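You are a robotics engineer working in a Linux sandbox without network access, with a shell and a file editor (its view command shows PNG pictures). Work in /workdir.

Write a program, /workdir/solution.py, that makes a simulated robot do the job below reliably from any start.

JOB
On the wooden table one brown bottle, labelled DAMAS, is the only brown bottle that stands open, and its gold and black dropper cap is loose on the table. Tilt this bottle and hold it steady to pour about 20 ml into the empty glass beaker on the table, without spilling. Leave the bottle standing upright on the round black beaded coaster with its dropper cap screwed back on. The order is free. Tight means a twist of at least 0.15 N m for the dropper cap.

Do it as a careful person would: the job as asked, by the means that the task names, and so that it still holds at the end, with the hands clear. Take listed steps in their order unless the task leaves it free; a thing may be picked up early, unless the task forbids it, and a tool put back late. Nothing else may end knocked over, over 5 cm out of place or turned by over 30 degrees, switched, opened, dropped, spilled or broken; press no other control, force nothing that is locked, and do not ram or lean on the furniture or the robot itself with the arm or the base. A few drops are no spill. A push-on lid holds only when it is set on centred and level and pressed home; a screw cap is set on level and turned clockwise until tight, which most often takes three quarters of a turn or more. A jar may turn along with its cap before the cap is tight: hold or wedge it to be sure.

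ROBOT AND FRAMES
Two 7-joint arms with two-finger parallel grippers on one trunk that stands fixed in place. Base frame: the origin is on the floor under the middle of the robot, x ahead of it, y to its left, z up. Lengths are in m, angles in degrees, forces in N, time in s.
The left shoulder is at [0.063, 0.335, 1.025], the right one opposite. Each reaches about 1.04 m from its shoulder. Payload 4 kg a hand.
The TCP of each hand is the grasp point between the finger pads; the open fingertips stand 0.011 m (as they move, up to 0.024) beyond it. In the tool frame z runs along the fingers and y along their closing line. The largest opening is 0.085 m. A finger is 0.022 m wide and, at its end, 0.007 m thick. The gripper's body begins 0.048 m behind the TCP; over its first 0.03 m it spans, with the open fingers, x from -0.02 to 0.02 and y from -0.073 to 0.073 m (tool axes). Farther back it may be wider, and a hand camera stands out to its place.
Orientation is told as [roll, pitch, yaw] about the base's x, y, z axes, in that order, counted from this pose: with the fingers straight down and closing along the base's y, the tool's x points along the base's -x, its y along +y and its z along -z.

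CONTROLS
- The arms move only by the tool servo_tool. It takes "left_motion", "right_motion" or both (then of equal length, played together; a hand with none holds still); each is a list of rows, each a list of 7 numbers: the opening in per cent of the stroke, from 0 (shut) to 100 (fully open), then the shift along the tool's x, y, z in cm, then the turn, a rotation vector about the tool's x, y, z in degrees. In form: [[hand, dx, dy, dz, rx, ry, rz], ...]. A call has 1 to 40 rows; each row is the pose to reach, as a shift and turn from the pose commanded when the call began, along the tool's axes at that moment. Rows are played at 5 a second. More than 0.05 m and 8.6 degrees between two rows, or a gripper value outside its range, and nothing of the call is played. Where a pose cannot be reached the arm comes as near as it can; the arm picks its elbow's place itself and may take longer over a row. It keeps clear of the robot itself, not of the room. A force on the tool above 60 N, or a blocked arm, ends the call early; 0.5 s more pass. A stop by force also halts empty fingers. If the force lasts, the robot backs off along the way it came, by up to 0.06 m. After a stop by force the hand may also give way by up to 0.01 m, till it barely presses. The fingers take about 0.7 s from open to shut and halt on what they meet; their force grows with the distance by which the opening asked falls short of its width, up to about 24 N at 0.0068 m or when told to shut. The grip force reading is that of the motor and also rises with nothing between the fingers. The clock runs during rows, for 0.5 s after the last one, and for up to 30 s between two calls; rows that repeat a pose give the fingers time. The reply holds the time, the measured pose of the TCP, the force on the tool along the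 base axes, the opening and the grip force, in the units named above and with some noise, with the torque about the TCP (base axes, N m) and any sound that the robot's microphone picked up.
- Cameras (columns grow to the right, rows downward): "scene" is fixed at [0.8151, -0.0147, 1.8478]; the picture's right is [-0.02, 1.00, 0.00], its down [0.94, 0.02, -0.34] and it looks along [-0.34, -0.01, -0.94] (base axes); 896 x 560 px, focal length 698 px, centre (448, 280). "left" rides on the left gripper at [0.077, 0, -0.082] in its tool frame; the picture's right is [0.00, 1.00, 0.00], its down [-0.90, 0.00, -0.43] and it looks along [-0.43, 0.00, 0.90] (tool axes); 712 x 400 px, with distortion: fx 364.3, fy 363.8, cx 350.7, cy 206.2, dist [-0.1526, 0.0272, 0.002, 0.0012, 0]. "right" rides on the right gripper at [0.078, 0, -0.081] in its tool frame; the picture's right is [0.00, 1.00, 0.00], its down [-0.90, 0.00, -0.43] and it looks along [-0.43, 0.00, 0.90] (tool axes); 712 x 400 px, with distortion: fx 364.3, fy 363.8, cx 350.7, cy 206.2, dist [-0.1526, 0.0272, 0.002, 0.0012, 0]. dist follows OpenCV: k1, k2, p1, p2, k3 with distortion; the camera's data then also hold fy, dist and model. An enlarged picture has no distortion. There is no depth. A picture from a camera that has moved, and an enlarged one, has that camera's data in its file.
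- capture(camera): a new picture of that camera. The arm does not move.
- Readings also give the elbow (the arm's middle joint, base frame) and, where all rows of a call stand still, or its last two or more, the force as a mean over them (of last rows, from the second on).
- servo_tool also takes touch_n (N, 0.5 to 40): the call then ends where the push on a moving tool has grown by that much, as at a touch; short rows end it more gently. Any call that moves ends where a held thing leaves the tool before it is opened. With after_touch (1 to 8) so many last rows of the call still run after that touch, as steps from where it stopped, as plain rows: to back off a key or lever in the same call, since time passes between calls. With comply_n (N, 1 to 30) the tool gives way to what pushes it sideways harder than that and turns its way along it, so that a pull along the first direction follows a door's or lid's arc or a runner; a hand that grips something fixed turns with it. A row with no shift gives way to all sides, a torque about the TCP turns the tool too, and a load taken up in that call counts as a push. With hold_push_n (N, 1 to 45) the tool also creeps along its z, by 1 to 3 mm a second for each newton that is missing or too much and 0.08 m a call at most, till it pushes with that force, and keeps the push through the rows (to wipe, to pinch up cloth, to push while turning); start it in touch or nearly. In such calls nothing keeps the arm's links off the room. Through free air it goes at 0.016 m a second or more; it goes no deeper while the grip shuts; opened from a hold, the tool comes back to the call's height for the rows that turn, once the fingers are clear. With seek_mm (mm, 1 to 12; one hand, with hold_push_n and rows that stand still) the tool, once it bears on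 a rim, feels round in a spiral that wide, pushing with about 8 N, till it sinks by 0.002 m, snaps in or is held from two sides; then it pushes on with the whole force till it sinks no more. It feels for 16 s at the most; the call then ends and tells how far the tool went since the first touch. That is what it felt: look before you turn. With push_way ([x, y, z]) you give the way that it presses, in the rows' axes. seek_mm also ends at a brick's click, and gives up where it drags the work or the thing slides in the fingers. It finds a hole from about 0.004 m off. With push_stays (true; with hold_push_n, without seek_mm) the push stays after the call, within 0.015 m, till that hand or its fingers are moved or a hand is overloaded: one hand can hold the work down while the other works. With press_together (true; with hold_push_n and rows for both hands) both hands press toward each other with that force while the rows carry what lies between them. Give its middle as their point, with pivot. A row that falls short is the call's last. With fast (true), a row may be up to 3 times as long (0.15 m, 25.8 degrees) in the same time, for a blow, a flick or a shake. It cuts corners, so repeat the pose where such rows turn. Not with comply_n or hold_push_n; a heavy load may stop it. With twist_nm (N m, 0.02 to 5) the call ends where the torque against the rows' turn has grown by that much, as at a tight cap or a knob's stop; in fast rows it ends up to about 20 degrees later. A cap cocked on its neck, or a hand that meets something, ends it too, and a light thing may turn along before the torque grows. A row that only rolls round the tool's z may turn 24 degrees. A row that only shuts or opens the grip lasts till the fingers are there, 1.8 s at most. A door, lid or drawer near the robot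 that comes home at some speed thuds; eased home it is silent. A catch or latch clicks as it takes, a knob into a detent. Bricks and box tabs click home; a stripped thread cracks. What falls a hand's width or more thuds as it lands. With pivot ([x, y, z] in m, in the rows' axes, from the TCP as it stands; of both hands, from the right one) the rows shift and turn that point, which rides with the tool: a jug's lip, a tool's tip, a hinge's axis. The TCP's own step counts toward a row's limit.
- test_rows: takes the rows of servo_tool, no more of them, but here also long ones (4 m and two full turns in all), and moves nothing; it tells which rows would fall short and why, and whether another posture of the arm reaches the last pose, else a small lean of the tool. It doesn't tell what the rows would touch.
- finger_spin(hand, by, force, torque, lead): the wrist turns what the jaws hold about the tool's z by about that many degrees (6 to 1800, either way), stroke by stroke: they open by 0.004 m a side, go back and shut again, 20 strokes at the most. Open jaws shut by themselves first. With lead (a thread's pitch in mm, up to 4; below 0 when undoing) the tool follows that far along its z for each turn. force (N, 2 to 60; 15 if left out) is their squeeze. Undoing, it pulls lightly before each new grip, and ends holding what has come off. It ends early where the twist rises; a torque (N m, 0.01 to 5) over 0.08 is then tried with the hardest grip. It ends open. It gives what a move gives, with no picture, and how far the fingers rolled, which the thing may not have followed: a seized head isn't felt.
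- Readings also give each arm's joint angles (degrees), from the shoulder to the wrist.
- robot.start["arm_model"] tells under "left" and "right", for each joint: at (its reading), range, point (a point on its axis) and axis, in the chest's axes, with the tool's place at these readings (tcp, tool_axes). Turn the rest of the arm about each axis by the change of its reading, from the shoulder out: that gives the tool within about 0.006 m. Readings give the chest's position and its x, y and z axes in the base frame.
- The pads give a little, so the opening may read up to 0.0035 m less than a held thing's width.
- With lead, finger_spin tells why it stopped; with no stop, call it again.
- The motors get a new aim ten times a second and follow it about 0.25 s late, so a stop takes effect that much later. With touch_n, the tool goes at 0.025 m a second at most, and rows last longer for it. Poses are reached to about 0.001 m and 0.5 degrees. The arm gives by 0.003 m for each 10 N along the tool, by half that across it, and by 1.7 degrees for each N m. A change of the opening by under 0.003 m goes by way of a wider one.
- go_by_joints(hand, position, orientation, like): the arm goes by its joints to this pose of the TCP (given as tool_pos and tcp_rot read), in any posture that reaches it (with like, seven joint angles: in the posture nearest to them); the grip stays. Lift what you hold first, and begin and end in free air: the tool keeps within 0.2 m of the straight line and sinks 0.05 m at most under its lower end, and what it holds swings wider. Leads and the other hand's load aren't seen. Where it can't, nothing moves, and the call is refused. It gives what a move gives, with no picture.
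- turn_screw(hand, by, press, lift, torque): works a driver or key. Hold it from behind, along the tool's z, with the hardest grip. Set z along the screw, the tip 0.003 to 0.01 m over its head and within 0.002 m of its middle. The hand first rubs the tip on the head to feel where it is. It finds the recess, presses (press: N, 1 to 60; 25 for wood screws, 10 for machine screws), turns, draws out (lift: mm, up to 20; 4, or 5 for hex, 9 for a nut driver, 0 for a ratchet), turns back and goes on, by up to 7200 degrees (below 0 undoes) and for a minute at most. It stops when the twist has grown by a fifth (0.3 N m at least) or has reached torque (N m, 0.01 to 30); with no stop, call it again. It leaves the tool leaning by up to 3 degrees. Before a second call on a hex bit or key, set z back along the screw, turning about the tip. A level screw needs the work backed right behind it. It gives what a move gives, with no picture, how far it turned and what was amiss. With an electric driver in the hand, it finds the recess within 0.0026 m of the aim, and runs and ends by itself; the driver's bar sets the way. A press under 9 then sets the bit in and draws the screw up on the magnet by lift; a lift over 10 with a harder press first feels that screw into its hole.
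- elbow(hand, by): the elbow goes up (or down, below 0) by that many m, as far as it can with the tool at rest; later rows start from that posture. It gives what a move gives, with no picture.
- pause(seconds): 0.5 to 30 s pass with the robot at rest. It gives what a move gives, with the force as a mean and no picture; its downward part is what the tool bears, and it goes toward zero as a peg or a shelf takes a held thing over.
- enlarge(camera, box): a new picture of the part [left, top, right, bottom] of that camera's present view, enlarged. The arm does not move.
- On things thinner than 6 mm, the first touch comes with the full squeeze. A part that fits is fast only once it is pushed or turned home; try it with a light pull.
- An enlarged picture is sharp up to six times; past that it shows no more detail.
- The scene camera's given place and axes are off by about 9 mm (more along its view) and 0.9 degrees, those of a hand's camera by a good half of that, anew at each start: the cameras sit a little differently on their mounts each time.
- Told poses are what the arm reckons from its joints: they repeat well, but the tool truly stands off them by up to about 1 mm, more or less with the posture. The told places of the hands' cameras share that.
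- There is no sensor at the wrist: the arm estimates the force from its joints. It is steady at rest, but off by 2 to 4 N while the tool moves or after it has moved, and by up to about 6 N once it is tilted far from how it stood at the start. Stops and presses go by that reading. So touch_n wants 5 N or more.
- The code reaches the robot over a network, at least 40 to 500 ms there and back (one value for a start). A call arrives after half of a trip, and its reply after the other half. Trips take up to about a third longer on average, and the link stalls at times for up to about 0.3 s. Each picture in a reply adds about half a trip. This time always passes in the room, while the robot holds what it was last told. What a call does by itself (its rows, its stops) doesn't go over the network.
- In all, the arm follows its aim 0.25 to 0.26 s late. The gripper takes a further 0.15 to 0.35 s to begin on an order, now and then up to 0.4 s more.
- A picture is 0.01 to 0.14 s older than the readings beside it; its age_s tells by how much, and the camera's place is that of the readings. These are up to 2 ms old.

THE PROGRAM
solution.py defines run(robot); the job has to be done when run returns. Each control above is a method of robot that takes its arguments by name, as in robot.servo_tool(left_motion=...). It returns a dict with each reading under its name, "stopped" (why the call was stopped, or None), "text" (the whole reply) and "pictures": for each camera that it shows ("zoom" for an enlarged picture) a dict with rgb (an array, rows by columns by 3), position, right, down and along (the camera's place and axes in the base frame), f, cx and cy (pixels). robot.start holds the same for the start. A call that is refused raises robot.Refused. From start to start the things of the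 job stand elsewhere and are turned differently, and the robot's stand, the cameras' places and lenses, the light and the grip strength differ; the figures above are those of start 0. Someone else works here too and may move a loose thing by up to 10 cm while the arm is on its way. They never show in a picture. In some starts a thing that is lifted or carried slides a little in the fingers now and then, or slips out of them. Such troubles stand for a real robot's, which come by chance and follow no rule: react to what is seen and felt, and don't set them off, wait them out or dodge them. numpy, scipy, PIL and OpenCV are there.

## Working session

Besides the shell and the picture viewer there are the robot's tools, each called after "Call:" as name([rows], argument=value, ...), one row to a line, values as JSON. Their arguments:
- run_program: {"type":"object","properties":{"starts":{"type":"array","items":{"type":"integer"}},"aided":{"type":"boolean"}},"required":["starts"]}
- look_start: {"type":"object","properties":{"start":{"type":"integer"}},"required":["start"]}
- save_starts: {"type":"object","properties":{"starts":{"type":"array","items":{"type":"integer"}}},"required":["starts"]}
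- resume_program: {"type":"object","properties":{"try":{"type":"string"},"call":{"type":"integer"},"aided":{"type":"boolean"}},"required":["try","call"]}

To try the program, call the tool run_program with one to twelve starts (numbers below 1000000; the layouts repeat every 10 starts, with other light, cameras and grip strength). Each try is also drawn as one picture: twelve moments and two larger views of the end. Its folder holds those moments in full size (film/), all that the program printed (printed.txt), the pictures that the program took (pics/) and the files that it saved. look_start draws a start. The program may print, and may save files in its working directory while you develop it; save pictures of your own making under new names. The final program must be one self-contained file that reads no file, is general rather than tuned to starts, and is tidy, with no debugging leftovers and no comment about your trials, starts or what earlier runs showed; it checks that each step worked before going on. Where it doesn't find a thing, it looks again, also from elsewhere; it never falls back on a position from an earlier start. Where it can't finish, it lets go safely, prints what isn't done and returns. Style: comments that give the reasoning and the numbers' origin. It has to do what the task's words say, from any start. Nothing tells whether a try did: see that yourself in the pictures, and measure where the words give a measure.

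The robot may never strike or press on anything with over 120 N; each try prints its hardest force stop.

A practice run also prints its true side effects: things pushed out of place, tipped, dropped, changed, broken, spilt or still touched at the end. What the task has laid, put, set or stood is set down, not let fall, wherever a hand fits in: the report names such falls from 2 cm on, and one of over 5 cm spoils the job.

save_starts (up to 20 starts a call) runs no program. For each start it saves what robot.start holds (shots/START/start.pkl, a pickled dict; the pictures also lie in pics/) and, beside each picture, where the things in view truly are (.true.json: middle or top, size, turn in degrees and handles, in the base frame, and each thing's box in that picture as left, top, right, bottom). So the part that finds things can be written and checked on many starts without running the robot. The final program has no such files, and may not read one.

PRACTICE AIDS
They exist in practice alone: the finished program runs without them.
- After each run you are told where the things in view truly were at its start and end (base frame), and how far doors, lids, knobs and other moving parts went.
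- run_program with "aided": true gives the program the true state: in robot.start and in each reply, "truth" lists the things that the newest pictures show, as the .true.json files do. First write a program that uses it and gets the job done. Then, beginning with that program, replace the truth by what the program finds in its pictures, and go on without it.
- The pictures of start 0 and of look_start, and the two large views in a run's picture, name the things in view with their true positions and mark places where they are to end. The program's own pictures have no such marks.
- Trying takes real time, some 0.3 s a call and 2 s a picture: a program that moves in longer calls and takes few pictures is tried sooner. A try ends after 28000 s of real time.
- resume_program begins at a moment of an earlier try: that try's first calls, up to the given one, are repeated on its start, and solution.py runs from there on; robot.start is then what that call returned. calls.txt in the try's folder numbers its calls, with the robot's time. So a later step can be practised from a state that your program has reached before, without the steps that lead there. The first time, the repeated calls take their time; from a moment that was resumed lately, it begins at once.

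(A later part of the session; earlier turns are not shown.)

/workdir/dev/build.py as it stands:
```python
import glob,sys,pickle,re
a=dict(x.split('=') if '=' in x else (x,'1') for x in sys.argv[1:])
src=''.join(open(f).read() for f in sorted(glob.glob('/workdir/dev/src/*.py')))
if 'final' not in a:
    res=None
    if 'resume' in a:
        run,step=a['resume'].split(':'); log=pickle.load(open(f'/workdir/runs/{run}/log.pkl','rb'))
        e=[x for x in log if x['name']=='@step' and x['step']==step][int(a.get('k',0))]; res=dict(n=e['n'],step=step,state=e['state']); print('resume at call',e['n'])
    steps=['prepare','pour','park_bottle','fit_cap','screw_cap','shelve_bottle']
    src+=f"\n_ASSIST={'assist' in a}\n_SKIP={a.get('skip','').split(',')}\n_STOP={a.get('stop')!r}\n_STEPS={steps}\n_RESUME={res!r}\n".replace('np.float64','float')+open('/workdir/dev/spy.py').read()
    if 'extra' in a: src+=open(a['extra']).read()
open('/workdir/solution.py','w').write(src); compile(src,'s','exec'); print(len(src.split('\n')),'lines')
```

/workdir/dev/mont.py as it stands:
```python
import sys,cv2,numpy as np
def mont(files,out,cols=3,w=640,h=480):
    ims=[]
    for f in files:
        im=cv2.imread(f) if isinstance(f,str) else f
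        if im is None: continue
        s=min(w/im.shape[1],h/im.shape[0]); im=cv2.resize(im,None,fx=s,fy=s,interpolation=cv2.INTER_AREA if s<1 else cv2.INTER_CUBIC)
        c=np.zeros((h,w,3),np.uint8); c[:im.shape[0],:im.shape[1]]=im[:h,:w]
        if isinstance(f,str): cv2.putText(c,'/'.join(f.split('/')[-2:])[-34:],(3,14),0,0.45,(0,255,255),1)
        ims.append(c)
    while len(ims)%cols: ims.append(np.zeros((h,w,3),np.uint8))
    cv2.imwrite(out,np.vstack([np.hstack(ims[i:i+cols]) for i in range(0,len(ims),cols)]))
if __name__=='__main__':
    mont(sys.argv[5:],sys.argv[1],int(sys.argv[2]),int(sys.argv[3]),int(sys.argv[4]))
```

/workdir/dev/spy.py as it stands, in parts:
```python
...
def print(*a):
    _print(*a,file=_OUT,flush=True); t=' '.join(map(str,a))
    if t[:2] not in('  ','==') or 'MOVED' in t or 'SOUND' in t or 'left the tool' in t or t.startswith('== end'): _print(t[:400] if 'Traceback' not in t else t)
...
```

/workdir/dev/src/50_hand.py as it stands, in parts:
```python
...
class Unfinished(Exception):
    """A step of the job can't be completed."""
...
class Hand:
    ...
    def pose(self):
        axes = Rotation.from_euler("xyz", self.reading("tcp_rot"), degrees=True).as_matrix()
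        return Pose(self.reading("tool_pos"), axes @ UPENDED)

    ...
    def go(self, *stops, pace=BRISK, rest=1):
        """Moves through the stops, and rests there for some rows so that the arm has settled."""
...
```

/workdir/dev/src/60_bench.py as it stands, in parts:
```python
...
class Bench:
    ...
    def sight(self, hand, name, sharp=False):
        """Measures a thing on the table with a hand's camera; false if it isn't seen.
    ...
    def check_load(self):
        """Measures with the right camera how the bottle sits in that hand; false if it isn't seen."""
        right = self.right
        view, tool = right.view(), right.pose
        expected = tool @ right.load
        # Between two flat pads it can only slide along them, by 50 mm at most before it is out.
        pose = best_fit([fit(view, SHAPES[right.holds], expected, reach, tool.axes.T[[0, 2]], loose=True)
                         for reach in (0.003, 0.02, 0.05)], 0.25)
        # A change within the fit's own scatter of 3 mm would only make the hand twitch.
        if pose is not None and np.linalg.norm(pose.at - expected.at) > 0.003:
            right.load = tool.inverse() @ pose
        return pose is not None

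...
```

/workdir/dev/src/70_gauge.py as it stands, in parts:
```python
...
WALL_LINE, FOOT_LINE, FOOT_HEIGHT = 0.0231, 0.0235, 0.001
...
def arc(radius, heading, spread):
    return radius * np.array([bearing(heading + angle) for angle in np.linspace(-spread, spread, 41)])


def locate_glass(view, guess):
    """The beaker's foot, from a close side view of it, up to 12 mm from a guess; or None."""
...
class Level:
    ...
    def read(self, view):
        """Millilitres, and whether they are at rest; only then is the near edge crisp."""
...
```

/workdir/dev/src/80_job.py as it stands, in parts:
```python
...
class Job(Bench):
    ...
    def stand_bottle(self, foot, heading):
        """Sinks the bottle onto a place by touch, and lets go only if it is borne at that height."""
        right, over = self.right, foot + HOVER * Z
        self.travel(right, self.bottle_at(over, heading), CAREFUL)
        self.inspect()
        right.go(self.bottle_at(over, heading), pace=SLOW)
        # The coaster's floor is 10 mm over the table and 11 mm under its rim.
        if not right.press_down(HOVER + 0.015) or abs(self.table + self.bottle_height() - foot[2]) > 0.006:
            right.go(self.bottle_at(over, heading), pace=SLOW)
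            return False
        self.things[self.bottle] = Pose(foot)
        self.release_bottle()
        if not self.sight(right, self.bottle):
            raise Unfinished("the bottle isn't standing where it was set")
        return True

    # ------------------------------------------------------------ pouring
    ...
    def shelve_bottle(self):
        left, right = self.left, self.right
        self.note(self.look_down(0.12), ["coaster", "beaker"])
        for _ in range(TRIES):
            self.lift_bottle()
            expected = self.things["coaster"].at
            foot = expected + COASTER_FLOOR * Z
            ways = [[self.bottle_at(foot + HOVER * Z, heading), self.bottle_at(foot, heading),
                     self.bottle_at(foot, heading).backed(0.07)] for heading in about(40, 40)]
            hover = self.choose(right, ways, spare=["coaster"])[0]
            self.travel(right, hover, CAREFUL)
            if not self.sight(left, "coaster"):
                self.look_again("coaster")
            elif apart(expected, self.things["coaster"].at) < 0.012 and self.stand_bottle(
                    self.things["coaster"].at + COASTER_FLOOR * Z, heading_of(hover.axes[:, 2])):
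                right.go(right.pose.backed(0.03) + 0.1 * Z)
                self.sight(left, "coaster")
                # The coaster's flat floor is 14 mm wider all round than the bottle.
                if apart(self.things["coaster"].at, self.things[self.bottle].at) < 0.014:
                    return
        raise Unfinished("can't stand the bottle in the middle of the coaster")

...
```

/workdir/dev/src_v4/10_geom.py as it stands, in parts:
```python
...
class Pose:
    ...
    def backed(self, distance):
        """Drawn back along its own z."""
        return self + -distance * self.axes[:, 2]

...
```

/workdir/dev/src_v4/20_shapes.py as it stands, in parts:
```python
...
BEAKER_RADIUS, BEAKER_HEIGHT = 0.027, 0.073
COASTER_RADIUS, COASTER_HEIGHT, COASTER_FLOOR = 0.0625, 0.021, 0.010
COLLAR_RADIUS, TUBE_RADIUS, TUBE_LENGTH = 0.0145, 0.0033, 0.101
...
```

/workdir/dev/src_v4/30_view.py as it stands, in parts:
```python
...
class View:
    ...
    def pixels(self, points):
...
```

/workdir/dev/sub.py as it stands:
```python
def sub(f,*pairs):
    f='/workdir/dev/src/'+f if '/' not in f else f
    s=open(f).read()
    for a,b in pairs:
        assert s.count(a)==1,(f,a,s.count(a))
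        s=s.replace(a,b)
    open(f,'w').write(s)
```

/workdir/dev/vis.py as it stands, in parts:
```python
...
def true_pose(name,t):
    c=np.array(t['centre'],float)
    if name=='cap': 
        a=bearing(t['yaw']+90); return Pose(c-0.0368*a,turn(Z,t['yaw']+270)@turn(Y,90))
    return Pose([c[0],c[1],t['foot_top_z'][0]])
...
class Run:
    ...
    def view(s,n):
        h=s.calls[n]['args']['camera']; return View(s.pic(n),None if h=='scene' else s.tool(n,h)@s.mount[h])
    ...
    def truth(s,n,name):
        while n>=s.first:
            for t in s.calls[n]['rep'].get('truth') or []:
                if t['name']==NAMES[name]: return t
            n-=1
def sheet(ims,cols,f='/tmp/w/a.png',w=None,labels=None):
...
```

View /tmp/w/a.png

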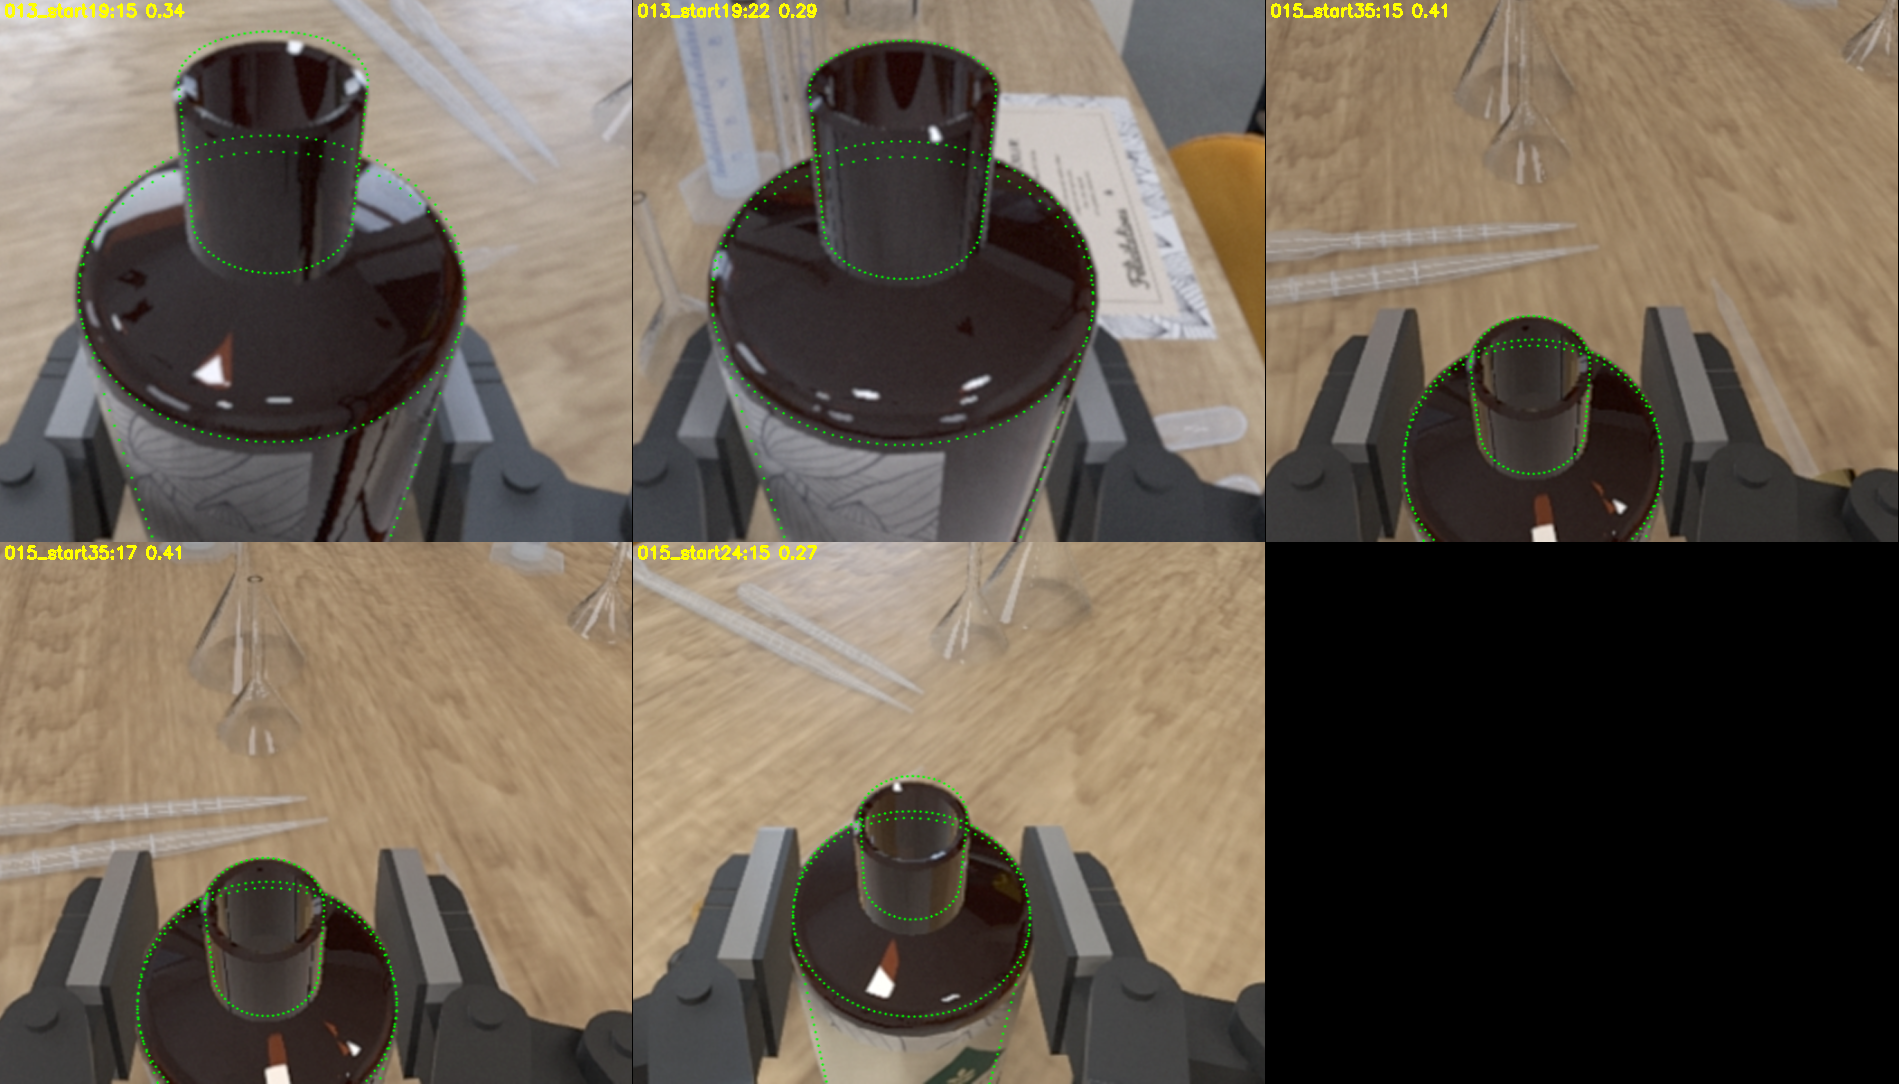

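```bash
cd /workdir; python3 - <<'E'
import sys; sys.path.insert(0,'/workdir/dev')
from sub import sub
sub('60_bench.py',('for reach in (0.003, 0.02, 0.05)], 0.25)','for reach in (0.003, 0.02, 0.05)], 0.2)'))
E
python3 dev/build.py
```

```text
1521 lines
```

Call:
run_program(starts=[44,45,46,47,48,49,50,51,52,53,54,55], aided=true)

```text
start 44: the program ran to its end; ended at 310 s after 150 calls; force stops 0; side effects: none; picture: runs/016_start44/film.png
truly, at the start (base frame, m): dropper bottle middle [0.676, 0.074, 1.003], turned -27.0 degrees; glass beaker middle [0.86, -0.05, 0.977], turned -90.0 degrees; beaded black coaster middle [0.683, -0.062, 0.951], turned -72.0 degrees; dropper cap middle [0.727, 0.16, 0.955], turned -90.0 degrees
truly, at the end (base frame, m): dropper bottle middle [0.682, -0.06, 1.01], turned -28.0 degrees; glass beaker middle [0.86, -0.05, 0.977], turned -90.0 degrees; beaded black coaster middle [0.683, -0.062, 0.951], turned -72.0 degrees; dropper cap middle [0.682, -0.06, 1.031], turned 38.0 degrees; short plastic pipette middle [0.883, -0.194, 0.945], turned 16.0 degrees; short plastic pipette middle [0.926, -0.197, 0.945], turned 6.0 degrees; long glass funnel middle [0.965, -0.101, 1.043], turned -90.0 degrees; small glass funnel middle [0.975, -0.039, 0.985], turned -90.0 degrees; small glass funnel middle [0.906, 0.216, 0.985], turned -90.0 degrees
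The beaker holds about 22 ml.
Not done: standing the bottle on the coaster. The reason: the bottle isn't standing where it was set.
== end after call 150, t=310, wall=1117, began 20:46:40

start 45: the program ran to its end; ended at 358 s after 182 calls; force stops 0; side effects: none; picture: runs/016_start45/film.png
truly, at the start (base frame, m): dropper bottle middle [0.638, 0.15, 1.003], turned -19.0 degrees; glass beaker middle [0.647, -0.253, 0.977], turned -175.0 degrees; beaded black coaster middle [0.682, -0.127, 0.951], turned -90.0 degrees; dropper cap middle [0.677, 0.06, 0.955], turned -90.0 degrees
truly, at the end (base frame, m): dropper bottle middle [0.679, -0.125, 1.01], turned -5.0 degrees; glass beaker middle [0.647, -0.253, 0.977], turned -175.0 degrees; beaded black coaster middle [0.682, -0.127, 0.951], turned -90.0 degrees; dropper cap middle [0.679, -0.125, 1.032], turned 9.0 degrees; short plastic pipette middle [0.833, -0.294, 0.945], turned 16.0 degrees; long glass funnel middle [0.915, -0.201, 1.043], turned -90.0 degrees; small glass funnel middle [0.925, -0.139, 0.985], turned -90.0 degrees; short plastic pipette middle [0.876, -0.297, 0.945], turned 6.0 degrees; small glass funnel middle [0.856, 0.116, 0.985], turned -90.0 degrees; short plastic pipette middle [0.8, 0.181, 0.945], turned 178.0 degrees; long glass funnel middle [0.925, 0.113, 1.045], turned -90.0 degrees; plastic measuring cylinder middle [1.035, -0.14, 1.04], turned 90.0 degrees
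The beaker holds about 19 ml.
Not done: standing the bottle on the coaster. The reason: the bottle isn't standing where it was set.
== end after call 182, t=358, wall=1145, began 20:45:50

start 46: the program ran to its end; ended at 293 s after 143 calls; force stops 0; side effects: none; picture: runs/016_start46/film.png
truly, at the start (base frame, m): dropper bottle middle [0.634, 0.081, 1.003], turned -47.0 degrees; glass beaker middle [0.81, -0.05, 0.977], turned -90.0 degrees; beaded black coaster middle [0.602, -0.064, 0.951], turned 2.0 degrees; dropper cap middle [0.677, 0.16, 0.955], turned -90.0 degrees
truly, at the end (base frame, m): dropper bottle middle [0.602, -0.063, 1.01], turned -58.0 degrees; glass beaker middle [0.81, -0.05, 0.977], turned -90.0 degrees; beaded black coaster middle [0.602, -0.064, 0.951], turned 2.0 degrees; dropper cap middle [0.602, -0.063, 1.031], turned 28.0 degrees; short plastic pipette middle [0.833, -0.194, 0.945], turned 16.0 degrees; short plastic pipette middle [0.876, -0.197, 0.945], turned 6.0 degrees; long glass funnel middle [0.915, -0.101, 1.043], turned -90.0 degrees; small glass funnel middle [0.925, -0.039, 0.985], turned -90.0 degrees
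The beaker holds about 21 ml.
Not done: standing the bottle on the coaster. The reason: the bottle isn't standing where it was set.
== end after call 143, t=293, wall=1144, began 20:47:37

start 47: the program ran to its end; ended at 305 s after 156 calls; force stops 0; side effects: none; picture: runs/016_start47/film.png
truly, at the start (base frame, m): dropper bottle middle [0.82, 0.05, 1.003], turned -90.0 degrees; glass beaker middle [0.86, -0.1, 0.977], turned -90.0 degrees; beaded black coaster middle [0.678, -0.088, 0.951], turned 8.0 degrees
truly, at the end (base frame, m): dropper bottle middle [0.681, -0.087, 1.01], turned -78.0 degrees; glass beaker middle [0.86, -0.1, 0.977], turned -90.0 degrees; beaded black coaster middle [0.678, -0.088, 0.951], turned 8.0 degrees; dropper cap middle [0.681, -0.087, 1.031], turned 40.0 degrees; short plastic pipette middle [0.883, -0.244, 0.945], turned 16.0 degrees; short plastic pipette middle [0.926, -0.247, 0.945], turned 6.0 degrees; long glass funnel middle [0.965, -0.151, 1.043], turned -90.0 degrees; small glass funnel middle [0.975, -0.089, 0.985], turned -90.0 degrees; small glass funnel middle [0.906, 0.166, 0.985], turned -90.0 degrees
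The beaker holds about 22 ml.
Not done: standing the bottle on the coaster. The reason: the bottle isn't standing where it was set.
== end after call 156, t=305, wall=1074, began 20:46:43

start 48: the program ran to its end; ended at 356 s after 152 calls; force stops 0; side effects: none; picture: runs/016_start48/film.png
truly, at the start (base frame, m): dropper bottle middle [0.82, 0.05, 1.003], turned -90.0 degrees; glass beaker middle [0.716, -0.202, 0.977], turned -65.0 degrees; beaded black coaster middle [0.66, -0.061, 0.951], turned 70.0 degrees; dropper cap middle [0.727, 0.11, 0.955], turned -90.0 degrees
truly, at the end (base frame, m): dropper bottle middle [0.66, -0.058, 1.01], turned -72.0 degrees; glass beaker middle [0.716, -0.202, 0.977], turned -65.0 degrees; beaded black coaster middle [0.66, -0.061, 0.951], turned 70.0 degrees; dropper cap middle [0.66, -0.058, 1.031], turned 38.0 degrees; short plastic pipette middle [0.883, -0.244, 0.945], turned 16.0 degrees; long glass funnel middle [0.965, -0.151, 1.043], turned -90.0 degrees; short plastic pipette middle [0.926, -0.247, 0.945], turned 6.0 degrees; small glass funnel middle [0.975, -0.089, 0.985], turned -90.0 degrees; small glass funnel middle [0.906, 0.166, 0.985], turned -90.0 degrees; short plastic pipette middle [0.85, 0.231, 0.945], turned 178.0 degrees
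The beaker holds about 19 ml.
Not done: standing the bottle on the coaster. The reason: the bottle isn't standing where it was set.
== end after call 152, t=355, wall=1172, began 20:45:52

start 49: the program ran to its end; ended at 360 s after 184 calls; force stops 0; side effects: none; picture: runs/016_start49/film.png
truly, at the start (base frame, m): dropper bottle middle [0.688, 0.051, 1.003], turned -159.0 degrees; glass beaker middle [0.86, -0.1, 0.977], turned -90.0 degrees; beaded black coaster middle [0.673, -0.1, 0.951], turned 6.0 degrees
truly, at the end (base frame, m): dropper bottle middle [0.672, -0.101, 1.01], turned 162.0 degrees; glass beaker middle [0.86, -0.1, 0.977], turned -90.0 degrees; beaded black coaster middle [0.673, -0.1, 0.951], turned 6.0 degrees; dropper cap middle [0.672, -0.101, 1.031], turned 17.0 degrees; short plastic pipette middle [0.883, -0.244, 0.945], turned 16.0 degrees; short plastic pipette middle [0.926, -0.247, 0.945], turned 6.0 degrees; long glass funnel middle [0.965, -0.151, 1.043], turned -90.0 degrees; small glass funnel middle [0.975, -0.089, 0.985], turned -90.0 degrees; small glass funnel middle [0.906, 0.166, 0.985], turned -90.0 degrees
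  [25 57s] beaker MOVED [ 5.5 -9.7 -1. ]
The beaker holds about 19 ml.
Not done: standing the bottle on the coaster. The reason: the bottle isn't standing where it was set.
== end after call 184, t=359, wall=1129, began 20:46:44

start 50: the program ran to its end; ended at 309 s after 145 calls; force stops 0; side effects: none; picture: runs/016_start50/film.png
truly, at the start (base frame, m): dropper bottle middle [0.77, 0.05, 1.003], turned -90.0 degrees; glass beaker middle [0.679, -0.158, 0.977], turned -172.0 degrees; beaded black coaster middle [0.601, -0.026, 0.951], turned 81.0 degrees; dropper cap middle [0.677, 0.11, 0.955], turned -90.0 degrees
truly, at the end (base frame, m): dropper bottle middle [0.6, -0.023, 1.01], turned -63.0 degrees; glass beaker middle [0.679, -0.158, 0.977], turned -172.0 degrees; beaded black coaster middle [0.601, -0.026, 0.951], turned 81.0 degrees; dropper cap middle [0.6, -0.023, 1.031], turned 73.0 degrees; short plastic pipette middle [0.833, -0.244, 0.945], turned 16.0 degrees; long glass funnel middle [0.915, -0.151, 1.043], turned -90.0 degrees; small glass funnel middle [0.925, -0.089, 0.985], turned -90.0 degrees; short plastic pipette middle [0.876, -0.247, 0.945], turned 6.0 degrees; small glass funnel middle [0.856, 0.166, 0.985], turned -90.0 degrees; short plastic pipette middle [0.8, 0.231, 0.945], turned 178.0 degrees; long glass funnel middle [0.925, 0.163, 1.045], turned -90.0 degrees
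The beaker holds about 19 ml.
Not done: standing the bottle on the coaster. The reason: the bottle isn't standing where it was set.
== end after call 145, t=308, wall=1182, began 20:47:34

start 51: the program ran to its end; ended at 355 s after 148 calls; force stops 0; side effects: none; picture: runs/016_start51/film.png
truly, at the start (base frame, m): dropper bottle middle [0.667, 0.172, 1.003], turned -86.0 degrees; glass beaker middle [0.81, -0.1, 0.977], turned -90.0 degrees; beaded black coaster middle [0.602, -0.055, 0.951], turned 91.0 degrees; dropper cap middle [0.677, 0.11, 0.955], turned -90.0 degrees
truly, at the end (base frame, m): dropper bottle middle [0.6, -0.05, 1.01], turned -62.0 degrees; glass beaker middle [0.81, -0.1, 0.977], turned -90.0 degrees; beaded black coaster middle [0.602, -0.055, 0.951], turned 91.0 degrees; dropper cap middle [0.6, -0.05, 1.031], turned 47.0 degrees; short plastic pipette middle [0.833, -0.244, 0.945], turned 16.0 degrees; long glass funnel middle [0.915, -0.151, 1.043], turned -90.0 degrees; short plastic pipette middle [0.876, -0.247, 0.945], turned 6.0 degrees; small glass funnel middle [0.925, -0.089, 0.985], turned -90.0 degrees; small glass funnel middle [0.856, 0.166, 0.985], turned -90.0 degrees; short plastic pipette middle [0.8, 0.231, 0.945], turned 178.0 degrees
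The beaker holds about 19 ml.
Not done: standing the bottle on the coaster. The reason: the bottle isn't standing where it was set.
== end after call 148, t=354, wall=1120, began 20:46:44

start 52: the program ran to its end; ended at 337 s after 168 calls; force stops 0; side effects: none; picture: runs/016_start52/film.png
truly, at the start (base frame, m): dropper bottle middle [0.77, 0.1, 1.003], turned -90.0 degrees; glass beaker middle [0.81, -0.05, 0.977], turned -90.0 degrees; beaded black coaster middle [0.602, -0.007, 0.951], turned 6.0 degrees; dropper cap middle [0.677, 0.16, 0.955], turned -90.0 degrees
truly, at the end (base frame, m): dropper bottle middle [0.601, -0.004, 1.01], turned -78.0 degrees; glass beaker middle [0.81, -0.05, 0.977], turned -90.0 degrees; beaded black coaster middle [0.602, -0.007, 0.951], turned 6.0 degrees; dropper cap middle [0.601, -0.004, 1.031], turned 42.0 degrees; short plastic pipette middle [0.833, -0.194, 0.945], turned 16.0 degrees; long glass funnel middle [0.915, -0.101, 1.043], turned -90.0 degrees; short plastic pipette middle [0.876, -0.197, 0.945], turned 6.0 degrees; small glass funnel middle [0.925, -0.039, 0.985], turned -90.0 degrees; small glass funnel middle [0.856, 0.216, 0.985], turned -90.0 degrees; short plastic pipette middle [0.8, 0.281, 0.945], turned 178.0 degrees
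  [25 56s] beaker MOVED [-0.4  0.   0.1]
The beaker holds about 19 ml.
Not done: standing the bottle on the coaster. The reason: the bottle isn't standing where it was set.
== end after call 168, t=337, wall=1139, began 20:45:51

start 53: the program ran to its end; ended at 319 s after 164 calls; force stops 0; side effects: none; picture: runs/016_start53/film.png
truly, at the start (base frame, m): dropper bottle middle [0.77, 0.05, 1.003], turned -90.0 degrees; glass beaker middle [0.81, -0.1, 0.977], turned -90.0 degrees; beaded black coaster middle [0.633, -0.05, 0.951], turned 84.0 degrees; dropper cap middle [0.677, 0.11, 0.955], turned -90.0 degrees
truly, at the end (base frame, m): dropper bottle middle [0.634, -0.047, 1.01], turned -72.0 degrees; glass beaker middle [0.81, -0.1, 0.977], turned -90.0 degrees; beaded black coaster middle [0.633, -0.05, 0.951], turned 84.0 degrees; dropper cap middle [0.634, -0.047, 1.031], turned 19.0 degrees; short plastic pipette middle [0.833, -0.244, 0.945], turned 16.0 degrees; long glass funnel middle [0.915, -0.151, 1.043], turned -90.0 degrees; small glass funnel middle [0.925, -0.089, 0.985], turned -90.0 degrees; short plastic pipette middle [0.876, -0.247, 0.945], turned 6.0 degrees; small glass funnel middle [0.856, 0.166, 0.985], turned -90.0 degrees; short plastic pipette middle [0.8, 0.231, 0.945], turned 178.0 degrees; long glass funnel middle [0.925, 0.163, 1.045], turned -90.0 degrees
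The beaker holds about 19 ml.
Not done: standing the bottle on the coaster. The reason: the bottle isn't standing where it was set.
== end after call 164, t=318, wall=1132, began 20:47:28

start 54: the program ran to its end; ended at 418 s after 206 calls; force stops 0; side effects: none; picture: runs/016_start54/film.png
truly, at the start (base frame, m): dropper bottle middle [0.676, 0.074, 1.003], turned -27.0 degrees; glass beaker middle [0.86, -0.05, 0.977], turned -90.0 degrees; beaded black coaster middle [0.683, -0.062, 0.951], turned -72.0 degrees; dropper cap middle [0.727, 0.16, 0.955], turned -90.0 degrees
truly, at the end (base frame, m): dropper bottle middle [0.682, -0.061, 1.01], turned -27.0 degrees; glass beaker middle [0.86, -0.05, 0.977], turned -90.0 degrees; beaded black coaster middle [0.683, -0.062, 0.951], turned -72.0 degrees; dropper cap middle [0.682, -0.061, 1.031], turned 21.0 degrees; short plastic pipette middle [0.883, -0.194, 0.945], turned 16.0 degrees; short plastic pipette middle [0.926, -0.197, 0.945], turned 6.0 degrees; long glass funnel middle [0.965, -0.101, 1.043], turned -90.0 degrees; small glass funnel middle [0.975, -0.039, 0.985], turned -90.0 degrees
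The beaker holds about 20 ml.
Trying again, as the bottle has slipped in the right hand.
Done: the bottle stands capped on the coaster.
== end after call 206, t=418, wall=1276, began 20:45:52

start 55: the program ran to its end; ended at 366 s after 186 calls; force stops 0; side effects: none; picture: runs/016_start55/film.png
truly, at the start (base frame, m): dropper bottle middle [0.638, 0.15, 1.003], turned -19.0 degrees; glass beaker middle [0.647, -0.253, 0.977], turned -175.0 degrees; beaded black coaster middle [0.682, -0.127, 0.951], turned -90.0 degrees; dropper cap middle [0.677, 0.06, 0.955], turned -90.0 degrees
truly, at the end (base frame, m): dropper bottle middle [0.679, -0.128, 1.01], turned -1.0 degrees; glass beaker middle [0.647, -0.253, 0.977], turned -175.0 degrees; beaded black coaster middle [0.682, -0.127, 0.951], turned -90.0 degrees; dropper cap middle [0.679, -0.128, 1.031], turned 9.0 degrees; short plastic pipette middle [0.833, -0.294, 0.945], turned 16.0 degrees; long glass funnel middle [0.915, -0.201, 1.043], turned -90.0 degrees; small glass funnel middle [0.925, -0.139, 0.985], turned -90.0 degrees; short plastic pipette middle [0.876, -0.297, 0.945], turned 6.0 degrees; small glass funnel middle [0.856, 0.116, 0.985], turned -90.0 degrees; short plastic pipette middle [0.8, 0.181, 0.945], turned 178.0 degrees; long glass funnel middle [0.925, 0.113, 1.045], turned -90.0 degrees; plastic measuring cylinder middle [1.035, -0.14, 1.04], turned 90.0 degrees
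The beaker holds about 21 ml.
Not done: standing the bottle on the coaster. The reason: the bottle isn't standing where it was set.
== end after call 186, t=366, wall=1238, began 20:47:37
```

```bash
cd /workdir; for s in 44 47 54; do echo "--- $s"; sed -n '/== shelve/,$p' runs/016_start$s/spy.txt | cut -c1-260; done; python3 - <<'E'
exec(open('/workdir/dev/vis.py').read())
R=Run('016_start44'); n=max(R.calls); print(R.truth(n,'bottle')); print(R.truth(n,'coaster'))
E
```

```text
--- 44
== shelve_bottle after call 134, t=277, wall=1042
  [138 289s] note {'coaster': array([-1. ,  4. ,  0.1]), 'beaker': 'missing'}
  [140 292s] check_load right capped bottle True err [ 0.2 -0.2  0.6] sup [[0.7, 0.41, 0.49, 0.35, 0.2], [0.7, 0.41, 0.47, 0.35, 0.23], [0.7, 0.41, 0.46, 0.34, 0.23]] at [0.6501 0.2908 0.9801] lean 0.0/0 cpu 0.23
  [142 296s] sight left coaster True err [-1.1  1.9  0.1] sup [[0.39], [0.39], [0.39]] at [ 0.6819 -0.0601  0.9406]  cpu 0.06
  [144 298s] check_load right capped bottle True err [-0.1  0.2 -0. ] sup [[0.7, 0.39, 0.55, 0.35, 0.06], [0.7, 0.39, 0.55, 0.35, 0.06], [0.7, 0.39, 0.54, 0.36, 0.06]] at [ 0.6818 -0.0599  0.9755] lean 0.1/0 cpu 0.23
   stop 146 stopped in row 19 (right hand): the force on the tool change 
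  [150 310s] sight right capped bottle False err [ 0.8 -0.1  4.1] sup [[0.42, 0.2, 0.41, 0.14, 0.15], [0.42, 0.21, 0.41, 0.14, 0.15], [0.42, 0.21, 0.41, 0.14, 0.15]] at [ 0.6828 -0.0601  0.9506]  cpu 0.21
Not done: standing the bottle on the coaster. The reason: the bottle isn't standing where it was set.
== end after call 150, t=310, wall=1117, began 20:46:40
--- 47
== shelve_bottle after call 140, t=274, wall=1004
  [144 285s] note {'coaster': array([ 0. ,  3. , -0.5]), 'beaker': 'missing'}
  [146 288s] check_load right capped bottle True err [-0.1 -0.8  0.2] sup [[0.57, 0.35, 0.36, 0.58, 0.19], [0.57, 0.35, 0.36, 0.58, 0.17], [0.57, 0.35, 0.36, 0.58, 0.19]] at [0.6498 0.2491 0.9797] lean 0.1/0 cpu 0.29
  [148 293s] sight left coaster True err [ 1.1  0.6 -0.5] sup [[0.42], [0.43], [0.42]] at [ 0.6791 -0.0874  0.94  ]  cpu 0.07
  [150 294s] check_load right capped bottle True err [-1.  -1.1 -0.2] sup [[0.64, 0.39, 0.21, 0.56, 0.16], [0.63, 0.41, 0.21, 0.56, 0.17], [0.63, 0.37, 0.21, 0.56, 0.16]] at [ 0.6784 -0.087   0.9753] lean 0.4/1 cpu 0.32
   stop 152 stopped in row 18 (right hand): the force on the tool change 
  [156 305s] sight right capped bottle False err [-1.  -0.6  3.5] sup [[0.41, 0.17, 0.67, 0.05, 0.16], [0.41, 0.17, 0.67, 0.05, 0.16], [0.41, 0.17, 0.67, 0.05, 0.16]] at [ 0.68   -0.0876  0.95  ]  cpu 0.23
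Not done: standing the bottle on the coaster. The reason: the bottle isn't standing where it was set.
== end after call 156, t=305, wall=1074, began 20:46:43
--- 54
== shelve_bottle after call 188, t=383, wall=1212
  [192 394s] note {'coaster': array([-2. ,  3. , -0.4]), 'beaker': 'missing'}
  [194 397s] check_load right capped bottle True err [ 0.2 -0.1  0.5] sup [[0.7, 0.38, 0.66, 0.41, 0.15], [0.7, 0.38, 0.68, 0.42, 0.15], [0.7, 0.36, 0.66, 0.43, 0.15]] at [0.6422 0.3029 0.98  ] lean 0.0/0 cpu 0.26
  [196 402s] sight left coaster True err [-1.7  1.3 -0.4] sup [[0.4], [0.4], [0.4]] at [ 0.6813 -0.0607  0.9401]  cpu 0.06
  [198 404s] check_load right capped bottle True err [-0.5 -0.3 -0. ] sup [[0.71, 0.44, 0.53, 0.4, 0.05], [0.71, 0.44, 0.53, 0.4, 0.05], [0.71, 0.44, 0.52, 0.41, 0.05]] at [ 0.6818 -0.06    0.9755] lean 0.4/0 cpu 0.25
   stop 200 stopped in row 19 (right hand): the force on the tool change 
  [204 416s] sight right capped bottle True err [-4.  -3.6  3.6] sup [[0.42, 0.34, 0.48, 0.16, 0.26], [0.42, 0.33, 0.46, 0.16, 0.26], [0.42, 0.33, 0.48, 0.16, 0.26]] at [ 0.678  -0.0646  0.9501]  cpu 0.22
  [206 418s] sight left coaster True err [-2.3  0.9 -0.4] sup [[0.52], [0.52], [0.52]] at [ 0.6807 -0.0611  0.9401]  cpu 0.07
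Done: the bottle stands capped on the coaster.
== end after call 206, t=418, wall=1276, began 20:45:52
{'name': 'dropper bottle', 'centre': [0.682, -0.06, 1.01], 'size': [0.048, 0.048, 0.127], 'yaw': -28.0, 'tilt': 0, 'foot_top_z': [0.947, 1.074]}
{'name': 'beaded black coaster', 'centre': [0.683, -0.062, 0.951], 'size': [0.125, 0.125, 0.021], 'yaw': -72.0, 'tilt': 0, 'foot_top_z': [0.94, 0.961]}
```

```bash
cd /workdir; for s in 44 45 46 47 48 49 50 51 52 53 54 55; do echo "--- $s"; grep -E "tilt .* level" runs/016_start$s/spy.txt | sed -E 's/.*tilt ([0-9.]+) level ([0-9.]+).*/\1:\2/' | tr '\n' ' '; echo; grep -E "beaker|hanging|tube_off|collar_h|stop " runs/016_start$s/spy.txt | grep -v note | cut -c1-110 | tr '\n' ';' | sed 's/  */ /g; s/stopped in row//g; s/the force on the tool change//g'; echo; done
```

```text
--- 44
67.68:0.0 72.79:0.0 76.46:0.0 78.79:0.0 80.95:0.0 82.30:0.0 83.25:0.0 84.63:0.0 85.36:2.3 86.69:2.9 87.98:15.6 88.17:15.8 88.54:17.9 89.19:21.4 0.23:21.5 
 [24 57s] beaker [-0.8 0. 0.1] [ 0.8592 -0.05 0.9402];The beaker holds about 22 ml.; stop 87  19 (right hand):  ; [110 194s] hanging_cap (array([ 0.3, -0.5, 0.4]), np.float64(0.1)) 0; [124 216s] tube_offset [-0.3 0.2 0. ] [-1. 0. 52.]; [125 216s] tube_offset [-0.2 -0.3 0. ] [-1. 0. 52.]; stop 126  18 (left hand): d ; stop 131 the twist at the wrist rose to the torque asked for 375.0; [134 277s] collar_height 120.4 [ 0. 0. 21.]; stop 146  19 (right hand):  ;
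--- 45
67.80:0.0 73.06:0.0 76.25:0.0 79.18:0.0 81.04:0.0 82.33:0.0 83.47:0.0 84.42:0.0 85.46:0.0 86.79:6.3 87.84:14.0 88.56:16.0 89.02:19.0 0.43:19.2 
 [25 60s] beaker [ 0.1 -0.7 -0.4] [ 0.6471 -0.2537 0.941 ];The beaker holds about 19 ml.; stop 116  19 (right hand):  ; [139 245s] hanging_cap (array([-0.5, 0.4, 0. ]), np.float64(0.2)) 0; [153 265s] tube_offset [ 2.7 -1.8 -0. ] [ 3. -3. 52.]; [154 265s] tube_offset [ 0.1 0.1 -0. ] [ 3. -3. 52.]; [156 266s] tube_offset [ 0.6 -0.4 -0. ] [ 1. -1. 52.]; [157 266s] tube_offset [-0.1 -0.2 0. ] [ 1. -1. 52.]; stop 158  18 (left hand): d ; stop 163 the twist at the wrist rose to the torque asked for 360.0; [166 326s] collar_height 120.4 [ 0. 1. 21.]; stop 178  20 (right hand):  ;
--- 46
68.13:0.0 73.03:0.0 76.32:0.0 79.20:0.0 81.19:0.0 82.25:0.0 83.32:0.0 84.49:0.0 85.77:2.5 86.74:2.5 87.84:0.9 88.88:18.7 89.38:23.7 0.10:21.4 
 [24 54s] beaker [ 2.7 -0.5 -0.5] [ 0.8127 -0.0505 0.9441];The beaker holds about 21 ml.; stop 80  17 (right hand):  ; [103 180s] hanging_cap (array([-0.3, -0.4, 0.3]), np.float64(0.9)) 1; [117 201s] tube_offset [ 0.6 -0.5 -0. ] [ 0. -1. 51.]; [118 201s] tube_offset [-0.2 -0.3 0. ] [ 0. -1. 51.]; stop 119  17 (left hand): d ; stop 124 the twist at the wrist rose to the torque asked for 346.0; [127 261s] collar_height 120.3 [ 0. 0. 21.]; stop 139  17 (right hand):  ;
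--- 47
67.89:0.0 73.07:0.0 76.26:0.0 79.22:0.0 81.03:0.0 82.44:0.0 83.56:0.0 84.45:0.0 85.50:2.5 86.51:2.9 88.09:13.1 88.46:17.4 88.65:17.8 89.11:18.8 89.48:22.4 0.05:22.4 
 [24 56s] beaker [ 0.6 0.6 -0.5] [ 0.8606 -0.0994 0.9407];The beaker holds about 22 ml.; stop 90  18 (right hand):  ; [113 192s] hanging_cap (array([-0.3, 0.8, -0.8]), np.float64(0.1)) 0; [127 212s] tube_offset [ 1.2 -0.9 -0. ] [ 1. -1. 52.]; [128 212s] tube_offset [-0.1 -0.2 0. ] [ 1. -1. 52.]; [130 214s] tube_offset [ 0.2 -0.2 -0. ] [-1. -1. 52.]; [131 214s] tube_offset [-0.4 -0.6 0. ] [-1. -1. 52.]; stop 132  18 (left hand): d ; stop 137 the twist at the wrist rose to the torque asked for 368.0; [140 274s] collar_height 120.8 [ 0. 0. 21.]; stop 152  18 (right hand):  ;
--- 48
68.04:0.0 73.14:0.0 76.51:0.0 79.19:0.0 81.16:0.0 82.22:0.0 83.46:0.0 84.53:0.0 85.35:0.0 86.88:8.8 87.44:14.2 88.58:18.3 88.58:18.3 88.58:19.2 0.30:19.4 
 [24 63s] beaker [-0.2 -1.2 0.5] [ 0.7158 -0.2032 0.9395];The beaker holds about 19 ml.; stop 89  19 (right hand):  ; [112 230s] hanging_cap (array([ 0.2, -0.2, 0.2]), np.float64(0.2)) 0; [126 256s] tube_offset [-0. 0. 0.] [ 0. 0. 53.]; [127 256s] tube_offset [-0.2 -0.3 0. ] [ 0. 0. 53.]; stop 128  18 (left hand): d ; stop 133 the twist at the wrist rose to the torque asked for 375.0; [136 318s] collar_height 120.5 [ 0. 0. 22.]; stop 148  18 (right hand):  ;
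--- 49
68.21:0.0 72.97:0.0 76.24:0.0 79.00:0.0 80.91:0.0 82.54:0.0 83.56:0.0 84.96:2.9 85.76:2.9 86.90:4.7 87.83:12.4 88.72:16.9 89.24:21.9 0.05:19.2 
 [25 57s] beaker MOVED [ 5.5 -9.7 -1. ]; [41 95s] beaker [-0.1 -0.8 -1. ] [ 0.8599 -0.1008 0.9397];The beaker holds about 19 ml.; stop 97  18 (right hand):  ; [120 217s] hanging_cap (array([ 0.2, -0.5, -0.3]), np.float64(8.2)) 8; stop 133  6 (left hand): d ; [141 244s] hanging_cap (array([-0.1, -0.9, 0.2]), np.float64(4.4)) 4; [155 264s] tube_offset [ 2.2 -1.5 -0. ] [ 2. -1. 51.]; [156 264s] tube_offset [ 0.3 0.5 -0. ] [ 2. -1. 51.]; [158 266s] tube_offset [ 0.4 -0.3 -0. ] [ 0. 0. 51.]; [159 266s] tube_offset [ 0.2 0.3 -0. ] [ 0. 0. 51.]; stop 160  18 (left hand): d ; stop 165 the twist at the wrist rose to the torque asked for 375.0; [168 327s] collar_height 120.9 [ 0. 0. 21.]; stop 180  19 (right hand):  ;
--- 50
67.74:0.0 72.87:0.0 76.57:0.0 79.18:0.0 81.10:0.0 82.26:0.0 83.64:0.0 84.40:0.0 85.44:0.0 86.80:2.2 87.67:12.6 88.62:17.4 89.15:19.2 0.27:19.4 
 [24 58s] beaker [ 0.6 0.9 -1.5] [ 0.6796 -0.1571 0.9404];The beaker holds about 19 ml.; stop 82  17 (right hand):  ; [105 191s] hanging_cap (array([ 2.7, -1.3, -1.4]), np.float64(0.7)) 1; [119 213s] tube_offset [-0.5 0.4 0. ] [ 0. 1. 53.]; [120 213s] tube_offset [ 0.4 0.5 -0. ] [ 0. 1. 53.]; stop 121  18 (left hand): d ; stop 126 the twist at the wrist rose to the torque asked for 387.0; [129 275s] collar_height 120.2 [ 0. 0. 21.]; stop 141  17 (right hand):  ;
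--- 51
67.88:0.0 72.83:0.0 76.49:0.0 79.02:0.0 81.04:0.0 82.38:0.0 83.21:0.0 84.64:0.0 85.58:2.0 86.99:9.3 87.93:15.8 88.49:16.9 88.49:19.0 0.62:19.0 
 [24 64s] beaker [-2. -2.2 -0.3] [ 0.808 -0.1022 0.9394];The beaker holds about 19 ml.; stop 82  17 (right hand):  ; [105 223s] hanging_cap (array([-1.4, 1.6, 0.3]), np.float64(0.1)) 0; [119 250s] tube_offset [ 1. -0.7 -0. ] [ 1. -2. 52.]; [120 250s] tube_offset [-0.4 -0.5 0. ] [ 1. -2. 53.]; [122 253s] tube_offset [-0.1 0.1 0. ] [ 0. 0. 53.]; [123 253s] tube_offset [ 0.1 0.1 -0. ] [ 0. 0. 53.]; stop 124  18 (left hand): d ; stop 129 the twist at the wrist rose to the torque asked for 360.0; [132 317s] collar_height 120.7 [ 0. 0. 21.]; stop 144  18 (right hand):  ;
--- 52
67.82:0.0 72.77:0.0 76.44:0.0 79.19:0.0 80.97:0.0 82.47:0.0 83.51:0.0 84.43:0.0 85.47:2.3 86.91:4.5 87.80:15.3 88.19:15.4 88.84:18.1 89.21:19.0 0.30:19.2 
 [25 56s] beaker MOVED [-0.4 0. 0.1]; [41 93s] beaker [ 0.2 -0.7 0.1] [ 0.8102 -0.0507 0.9406];The beaker holds about 19 ml.; stop 105  19 (right hand):  ; [128 226s] hanging_cap (array([0.2, 0.2, 1.7]), np.float64(0.4)) 0; [142 246s] tube_offset [ 0.2 -0.2 -0. ] [ 0. 0. 52.]; [143 246s] tube_offset [ 0.1 0.2 -0. ] [ 0. 0. 52.]; stop 144  18 (left hand): d ; stop 149 the twist at the wrist rose to the torque asked for 360.0; [152 306s] collar_height 120.4 [ 0. 0. 21.]; stop 164  18 (right hand):  ;
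--- 53
68.12:0.0 73.00:0.0 76.39:0.0 79.30:0.0 81.16:0.0 82.67:0.0 83.67:0.0 84.47:0.0 85.65:2.9 86.84:8.6 87.74:15.1 88.73:18.1 88.74:18.8 88.74:21.9 0.52:19.0 
 [24 56s] beaker [-0.1 -0.4 0.3] [ 0.8099 -0.1004 0.9411];The beaker holds about 19 ml.; stop 98  17 (right hand):  ; [121 207s] hanging_cap (array([0.1, 0.4, 0.4]), np.float64(0.3)) 0; [135 228s] tube_offset [ 1.2 -0.9 -0. ] [ 1. -1. 53.]; [136 228s] tube_offset [-0.2 -0.2 0. ] [ 1. -1. 53.]; [138 230s] tube_offset [ 0.1 -0.1 -0. ] [ 0. 0. 53.]; [139 230s] tube_offset [ 0.1 0.2 -0. ] [ 0. 0. 53.]; stop 140  18 (left hand): d ; stop 145 the twist at the wrist rose to the torque asked for 346.0; [148 289s] collar_height 120.6 [ 0. 0. 21.]; stop 160  18 (right hand):  ;
--- 54
67.92:0.0 72.69:0.0 76.60:0.0 78.90:0.0 80.99:0.0 82.15:0.0 83.51:0.0 84.36:0.0 85.84:2.0 86.57:7.0 87.95:12.7 88.87:18.1 88.77:20.3 0.08:20.3 
 [24 58s] beaker [ 0.8 -1.8 -0.4] [ 0.8608 -0.0518 0.9411];The beaker holds about 20 ml.; stop 115  13 (right hand):  ; stop 117  6 (right hand): d ; stop 138  18 (right hand):  ; [161 299s] hanging_cap (array([-0.3, 0.6, -0.3]), np.float64(0.0)) 0; [175 321s] tube_offset [ 2.2 -1.5 -0. ] [ 2. -1. 53.]; [176 321s] tube_offset [ 0.2 0.3 -0. ] [ 2. -1. 53.]; [178 323s] tube_offset [ 0.1 -0.1 -0. ] [ 0. 1. 52.]; [179 323s] tube_offset [ 0.1 0.1 -0. ] [ 0. 0. 52.]; stop 180  18 (left hand): d ; stop 185 the twist at the wrist rose to the torque asked for 362.0; [188 383s] collar_height 120.3 [ 0. 0. 21.]; stop 200  19 (right hand):  ;
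--- 55
67.65:0.0 72.99:0.0 76.33:0.0 79.07:0.0 81.03:0.0 82.41:0.0 83.57:0.0 84.55:0.0 85.90:3.4 86.87:10.4 87.87:14.5 88.36:16.2 88.71:16.7 89.23:18.8 89.23:21.2 0.33:21.4 
 [25 60s] beaker [ 0.4 -2.1 -0.1] [ 0.6474 -0.2551 0.9405];The beaker holds about 21 ml.; stop 120  18 (right hand):  ; [143 245s] hanging_cap (array([-1.2, 0.6, 0.3]), np.float64(0.1)) 0; [157 264s] tube_offset [ 0.8 -0.6 -0. ] [ 0. -1. 52.]; [158 264s] tube_offset [-0.4 -0.6 0. ] [ 0. -1. 52.]; [160 266s] tube_offset [ 0.5 -0.3 -0. ] [ 1. 0. 52.]; [161 266s] tube_offset [ 0.1 0.2 -0. ] [ 1. 0. 52.]; stop 162  18 (left hand): d ; stop 167 the twist at the wrist rose to the torque asked for 356.0; [170 334s] collar_height 120.5 [ 0. 0. 21.]; stop 182  18 (right hand):  ;
```

```bash
cd /workdir; python3 - <<'E'
import sys; sys.path.insert(0,'/workdir/dev')
from sub import sub
sub('20_shapes.py',('0.0625, 0.021, 0.010','0.0625, 0.021, 0.007'))
sub('80_job.py',("floor is 10 mm over the table and 11 mm under its rim","floor is 7 mm over the table and 14 mm under its rim"),
('''        if not self.sight(right, self.bottle):
            raise Unfinished("the bottle isn't standing where it was set")
        return True
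''','''        seen = self.sight(right, self.bottle)
        right.go(right.pose.backed(0.03) + 0.1 * Z)
        if not (seen or self.sight(self.left, self.bottle)):
            raise Unfinished("the bottle isn't standing where it was set")
        return True
'''),
('''                right.go(right.pose.backed(0.03) + 0.1 * Z)
                self.sight(left, "coaster")''','''                self.sight(left, "coaster")'''))
E
grep -E "tilt .* level" runs/016_start46/spy.txt | cut -c1-200 | tail -8
cat > /tmp/w/q5.py <<'E'
exec(open('/workdir/dev/vis.py').read())
ims=[];lab=[]
def mark(v,foot,col,im):
    for h,r in((0.001,FOOT_LINE),):
        for a in v.pixels(foot+arc(r,0,180)+h*Z): cv2.circle(im,(int(a[0]),int(a[1])),1,col,-1)
for s,ns in ((49,(24,25)),(52,(23,24,25)),(46,(23,24,))):
    R=Run(f'016_start{s}')
    for n in ns:
        if R.calls[n]['name']!='enlarge': continue
        v=R.view(n); t=true_pose('beaker',R.truth(n,'beaker')).at
        im=np.ascontiguousarray(v.rgb.astype(np.uint8)[...,::-1]); f=locate_glass(v,t)
        print(s,n,None if f is None else 1e3*(f-t))
        mark(v,t,(0,255,0),im)
        ims.append(im[::-1,::-1]); lab.append(f'{s}:{n}')
R=Run('016_start46'); es=[n for n,e in R.calls.items() if e['name']=='enlarge' and n<72]
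for n in es[-8:][::2]+es[-1:]:
    ims.append(R.view(n).rgb.astype(np.uint8)[::-1,::-1,::-1]); lab.append(f'46:{n}')
sheet(ims,3,labels=lab)
E
python3 /tmp/w/q5.py
```

```text
  [46 82s] tilt 83.32 level 0.0 0.0c(0.01 0.10 0.06)
  [49 86s] tilt 84.49 level 0.0 0.0c(0.01 0.10 0.06)
  [52 89s] tilt 85.77 level 2.5 2.5(0.04 0.14 0.06)
  [55 93s] tilt 86.74 level 2.5 2.5(0.06 0.10 0.06)
  [58 96s] tilt 87.84 level 0.9 0.9(0.09 0.00 -0.02)
  [63 104s] tilt 88.88 level 18.7 17.9(0.07 0.05 0.06) 18.7c(0.13 0.22 0.11)
  [68 110s] tilt 89.38 level 23.7 22.8(0.08 0.13 0.12) 23.7c(0.08 0.15 0.11)
  [70 116s] tilt 0.10 level 21.4 21.4c(0.09 0.27 0.11)
49 24 [ 5.4112 -9.5991 -4.3   ]
49 25 [ 5.4112 -9.5991 -4.4   ]
52 23 [ 0.0524 -0.6782  0.5   ]
52 24 [ 0.0524 -0.6782  0.5   ]
52 25 [ 4.2629 -8.0336 -3.3   ]
46 23 [ 3.0124 -0.7534  3.9   ]
46 24 [ 2.6234 -0.3012  4.1   ]
```

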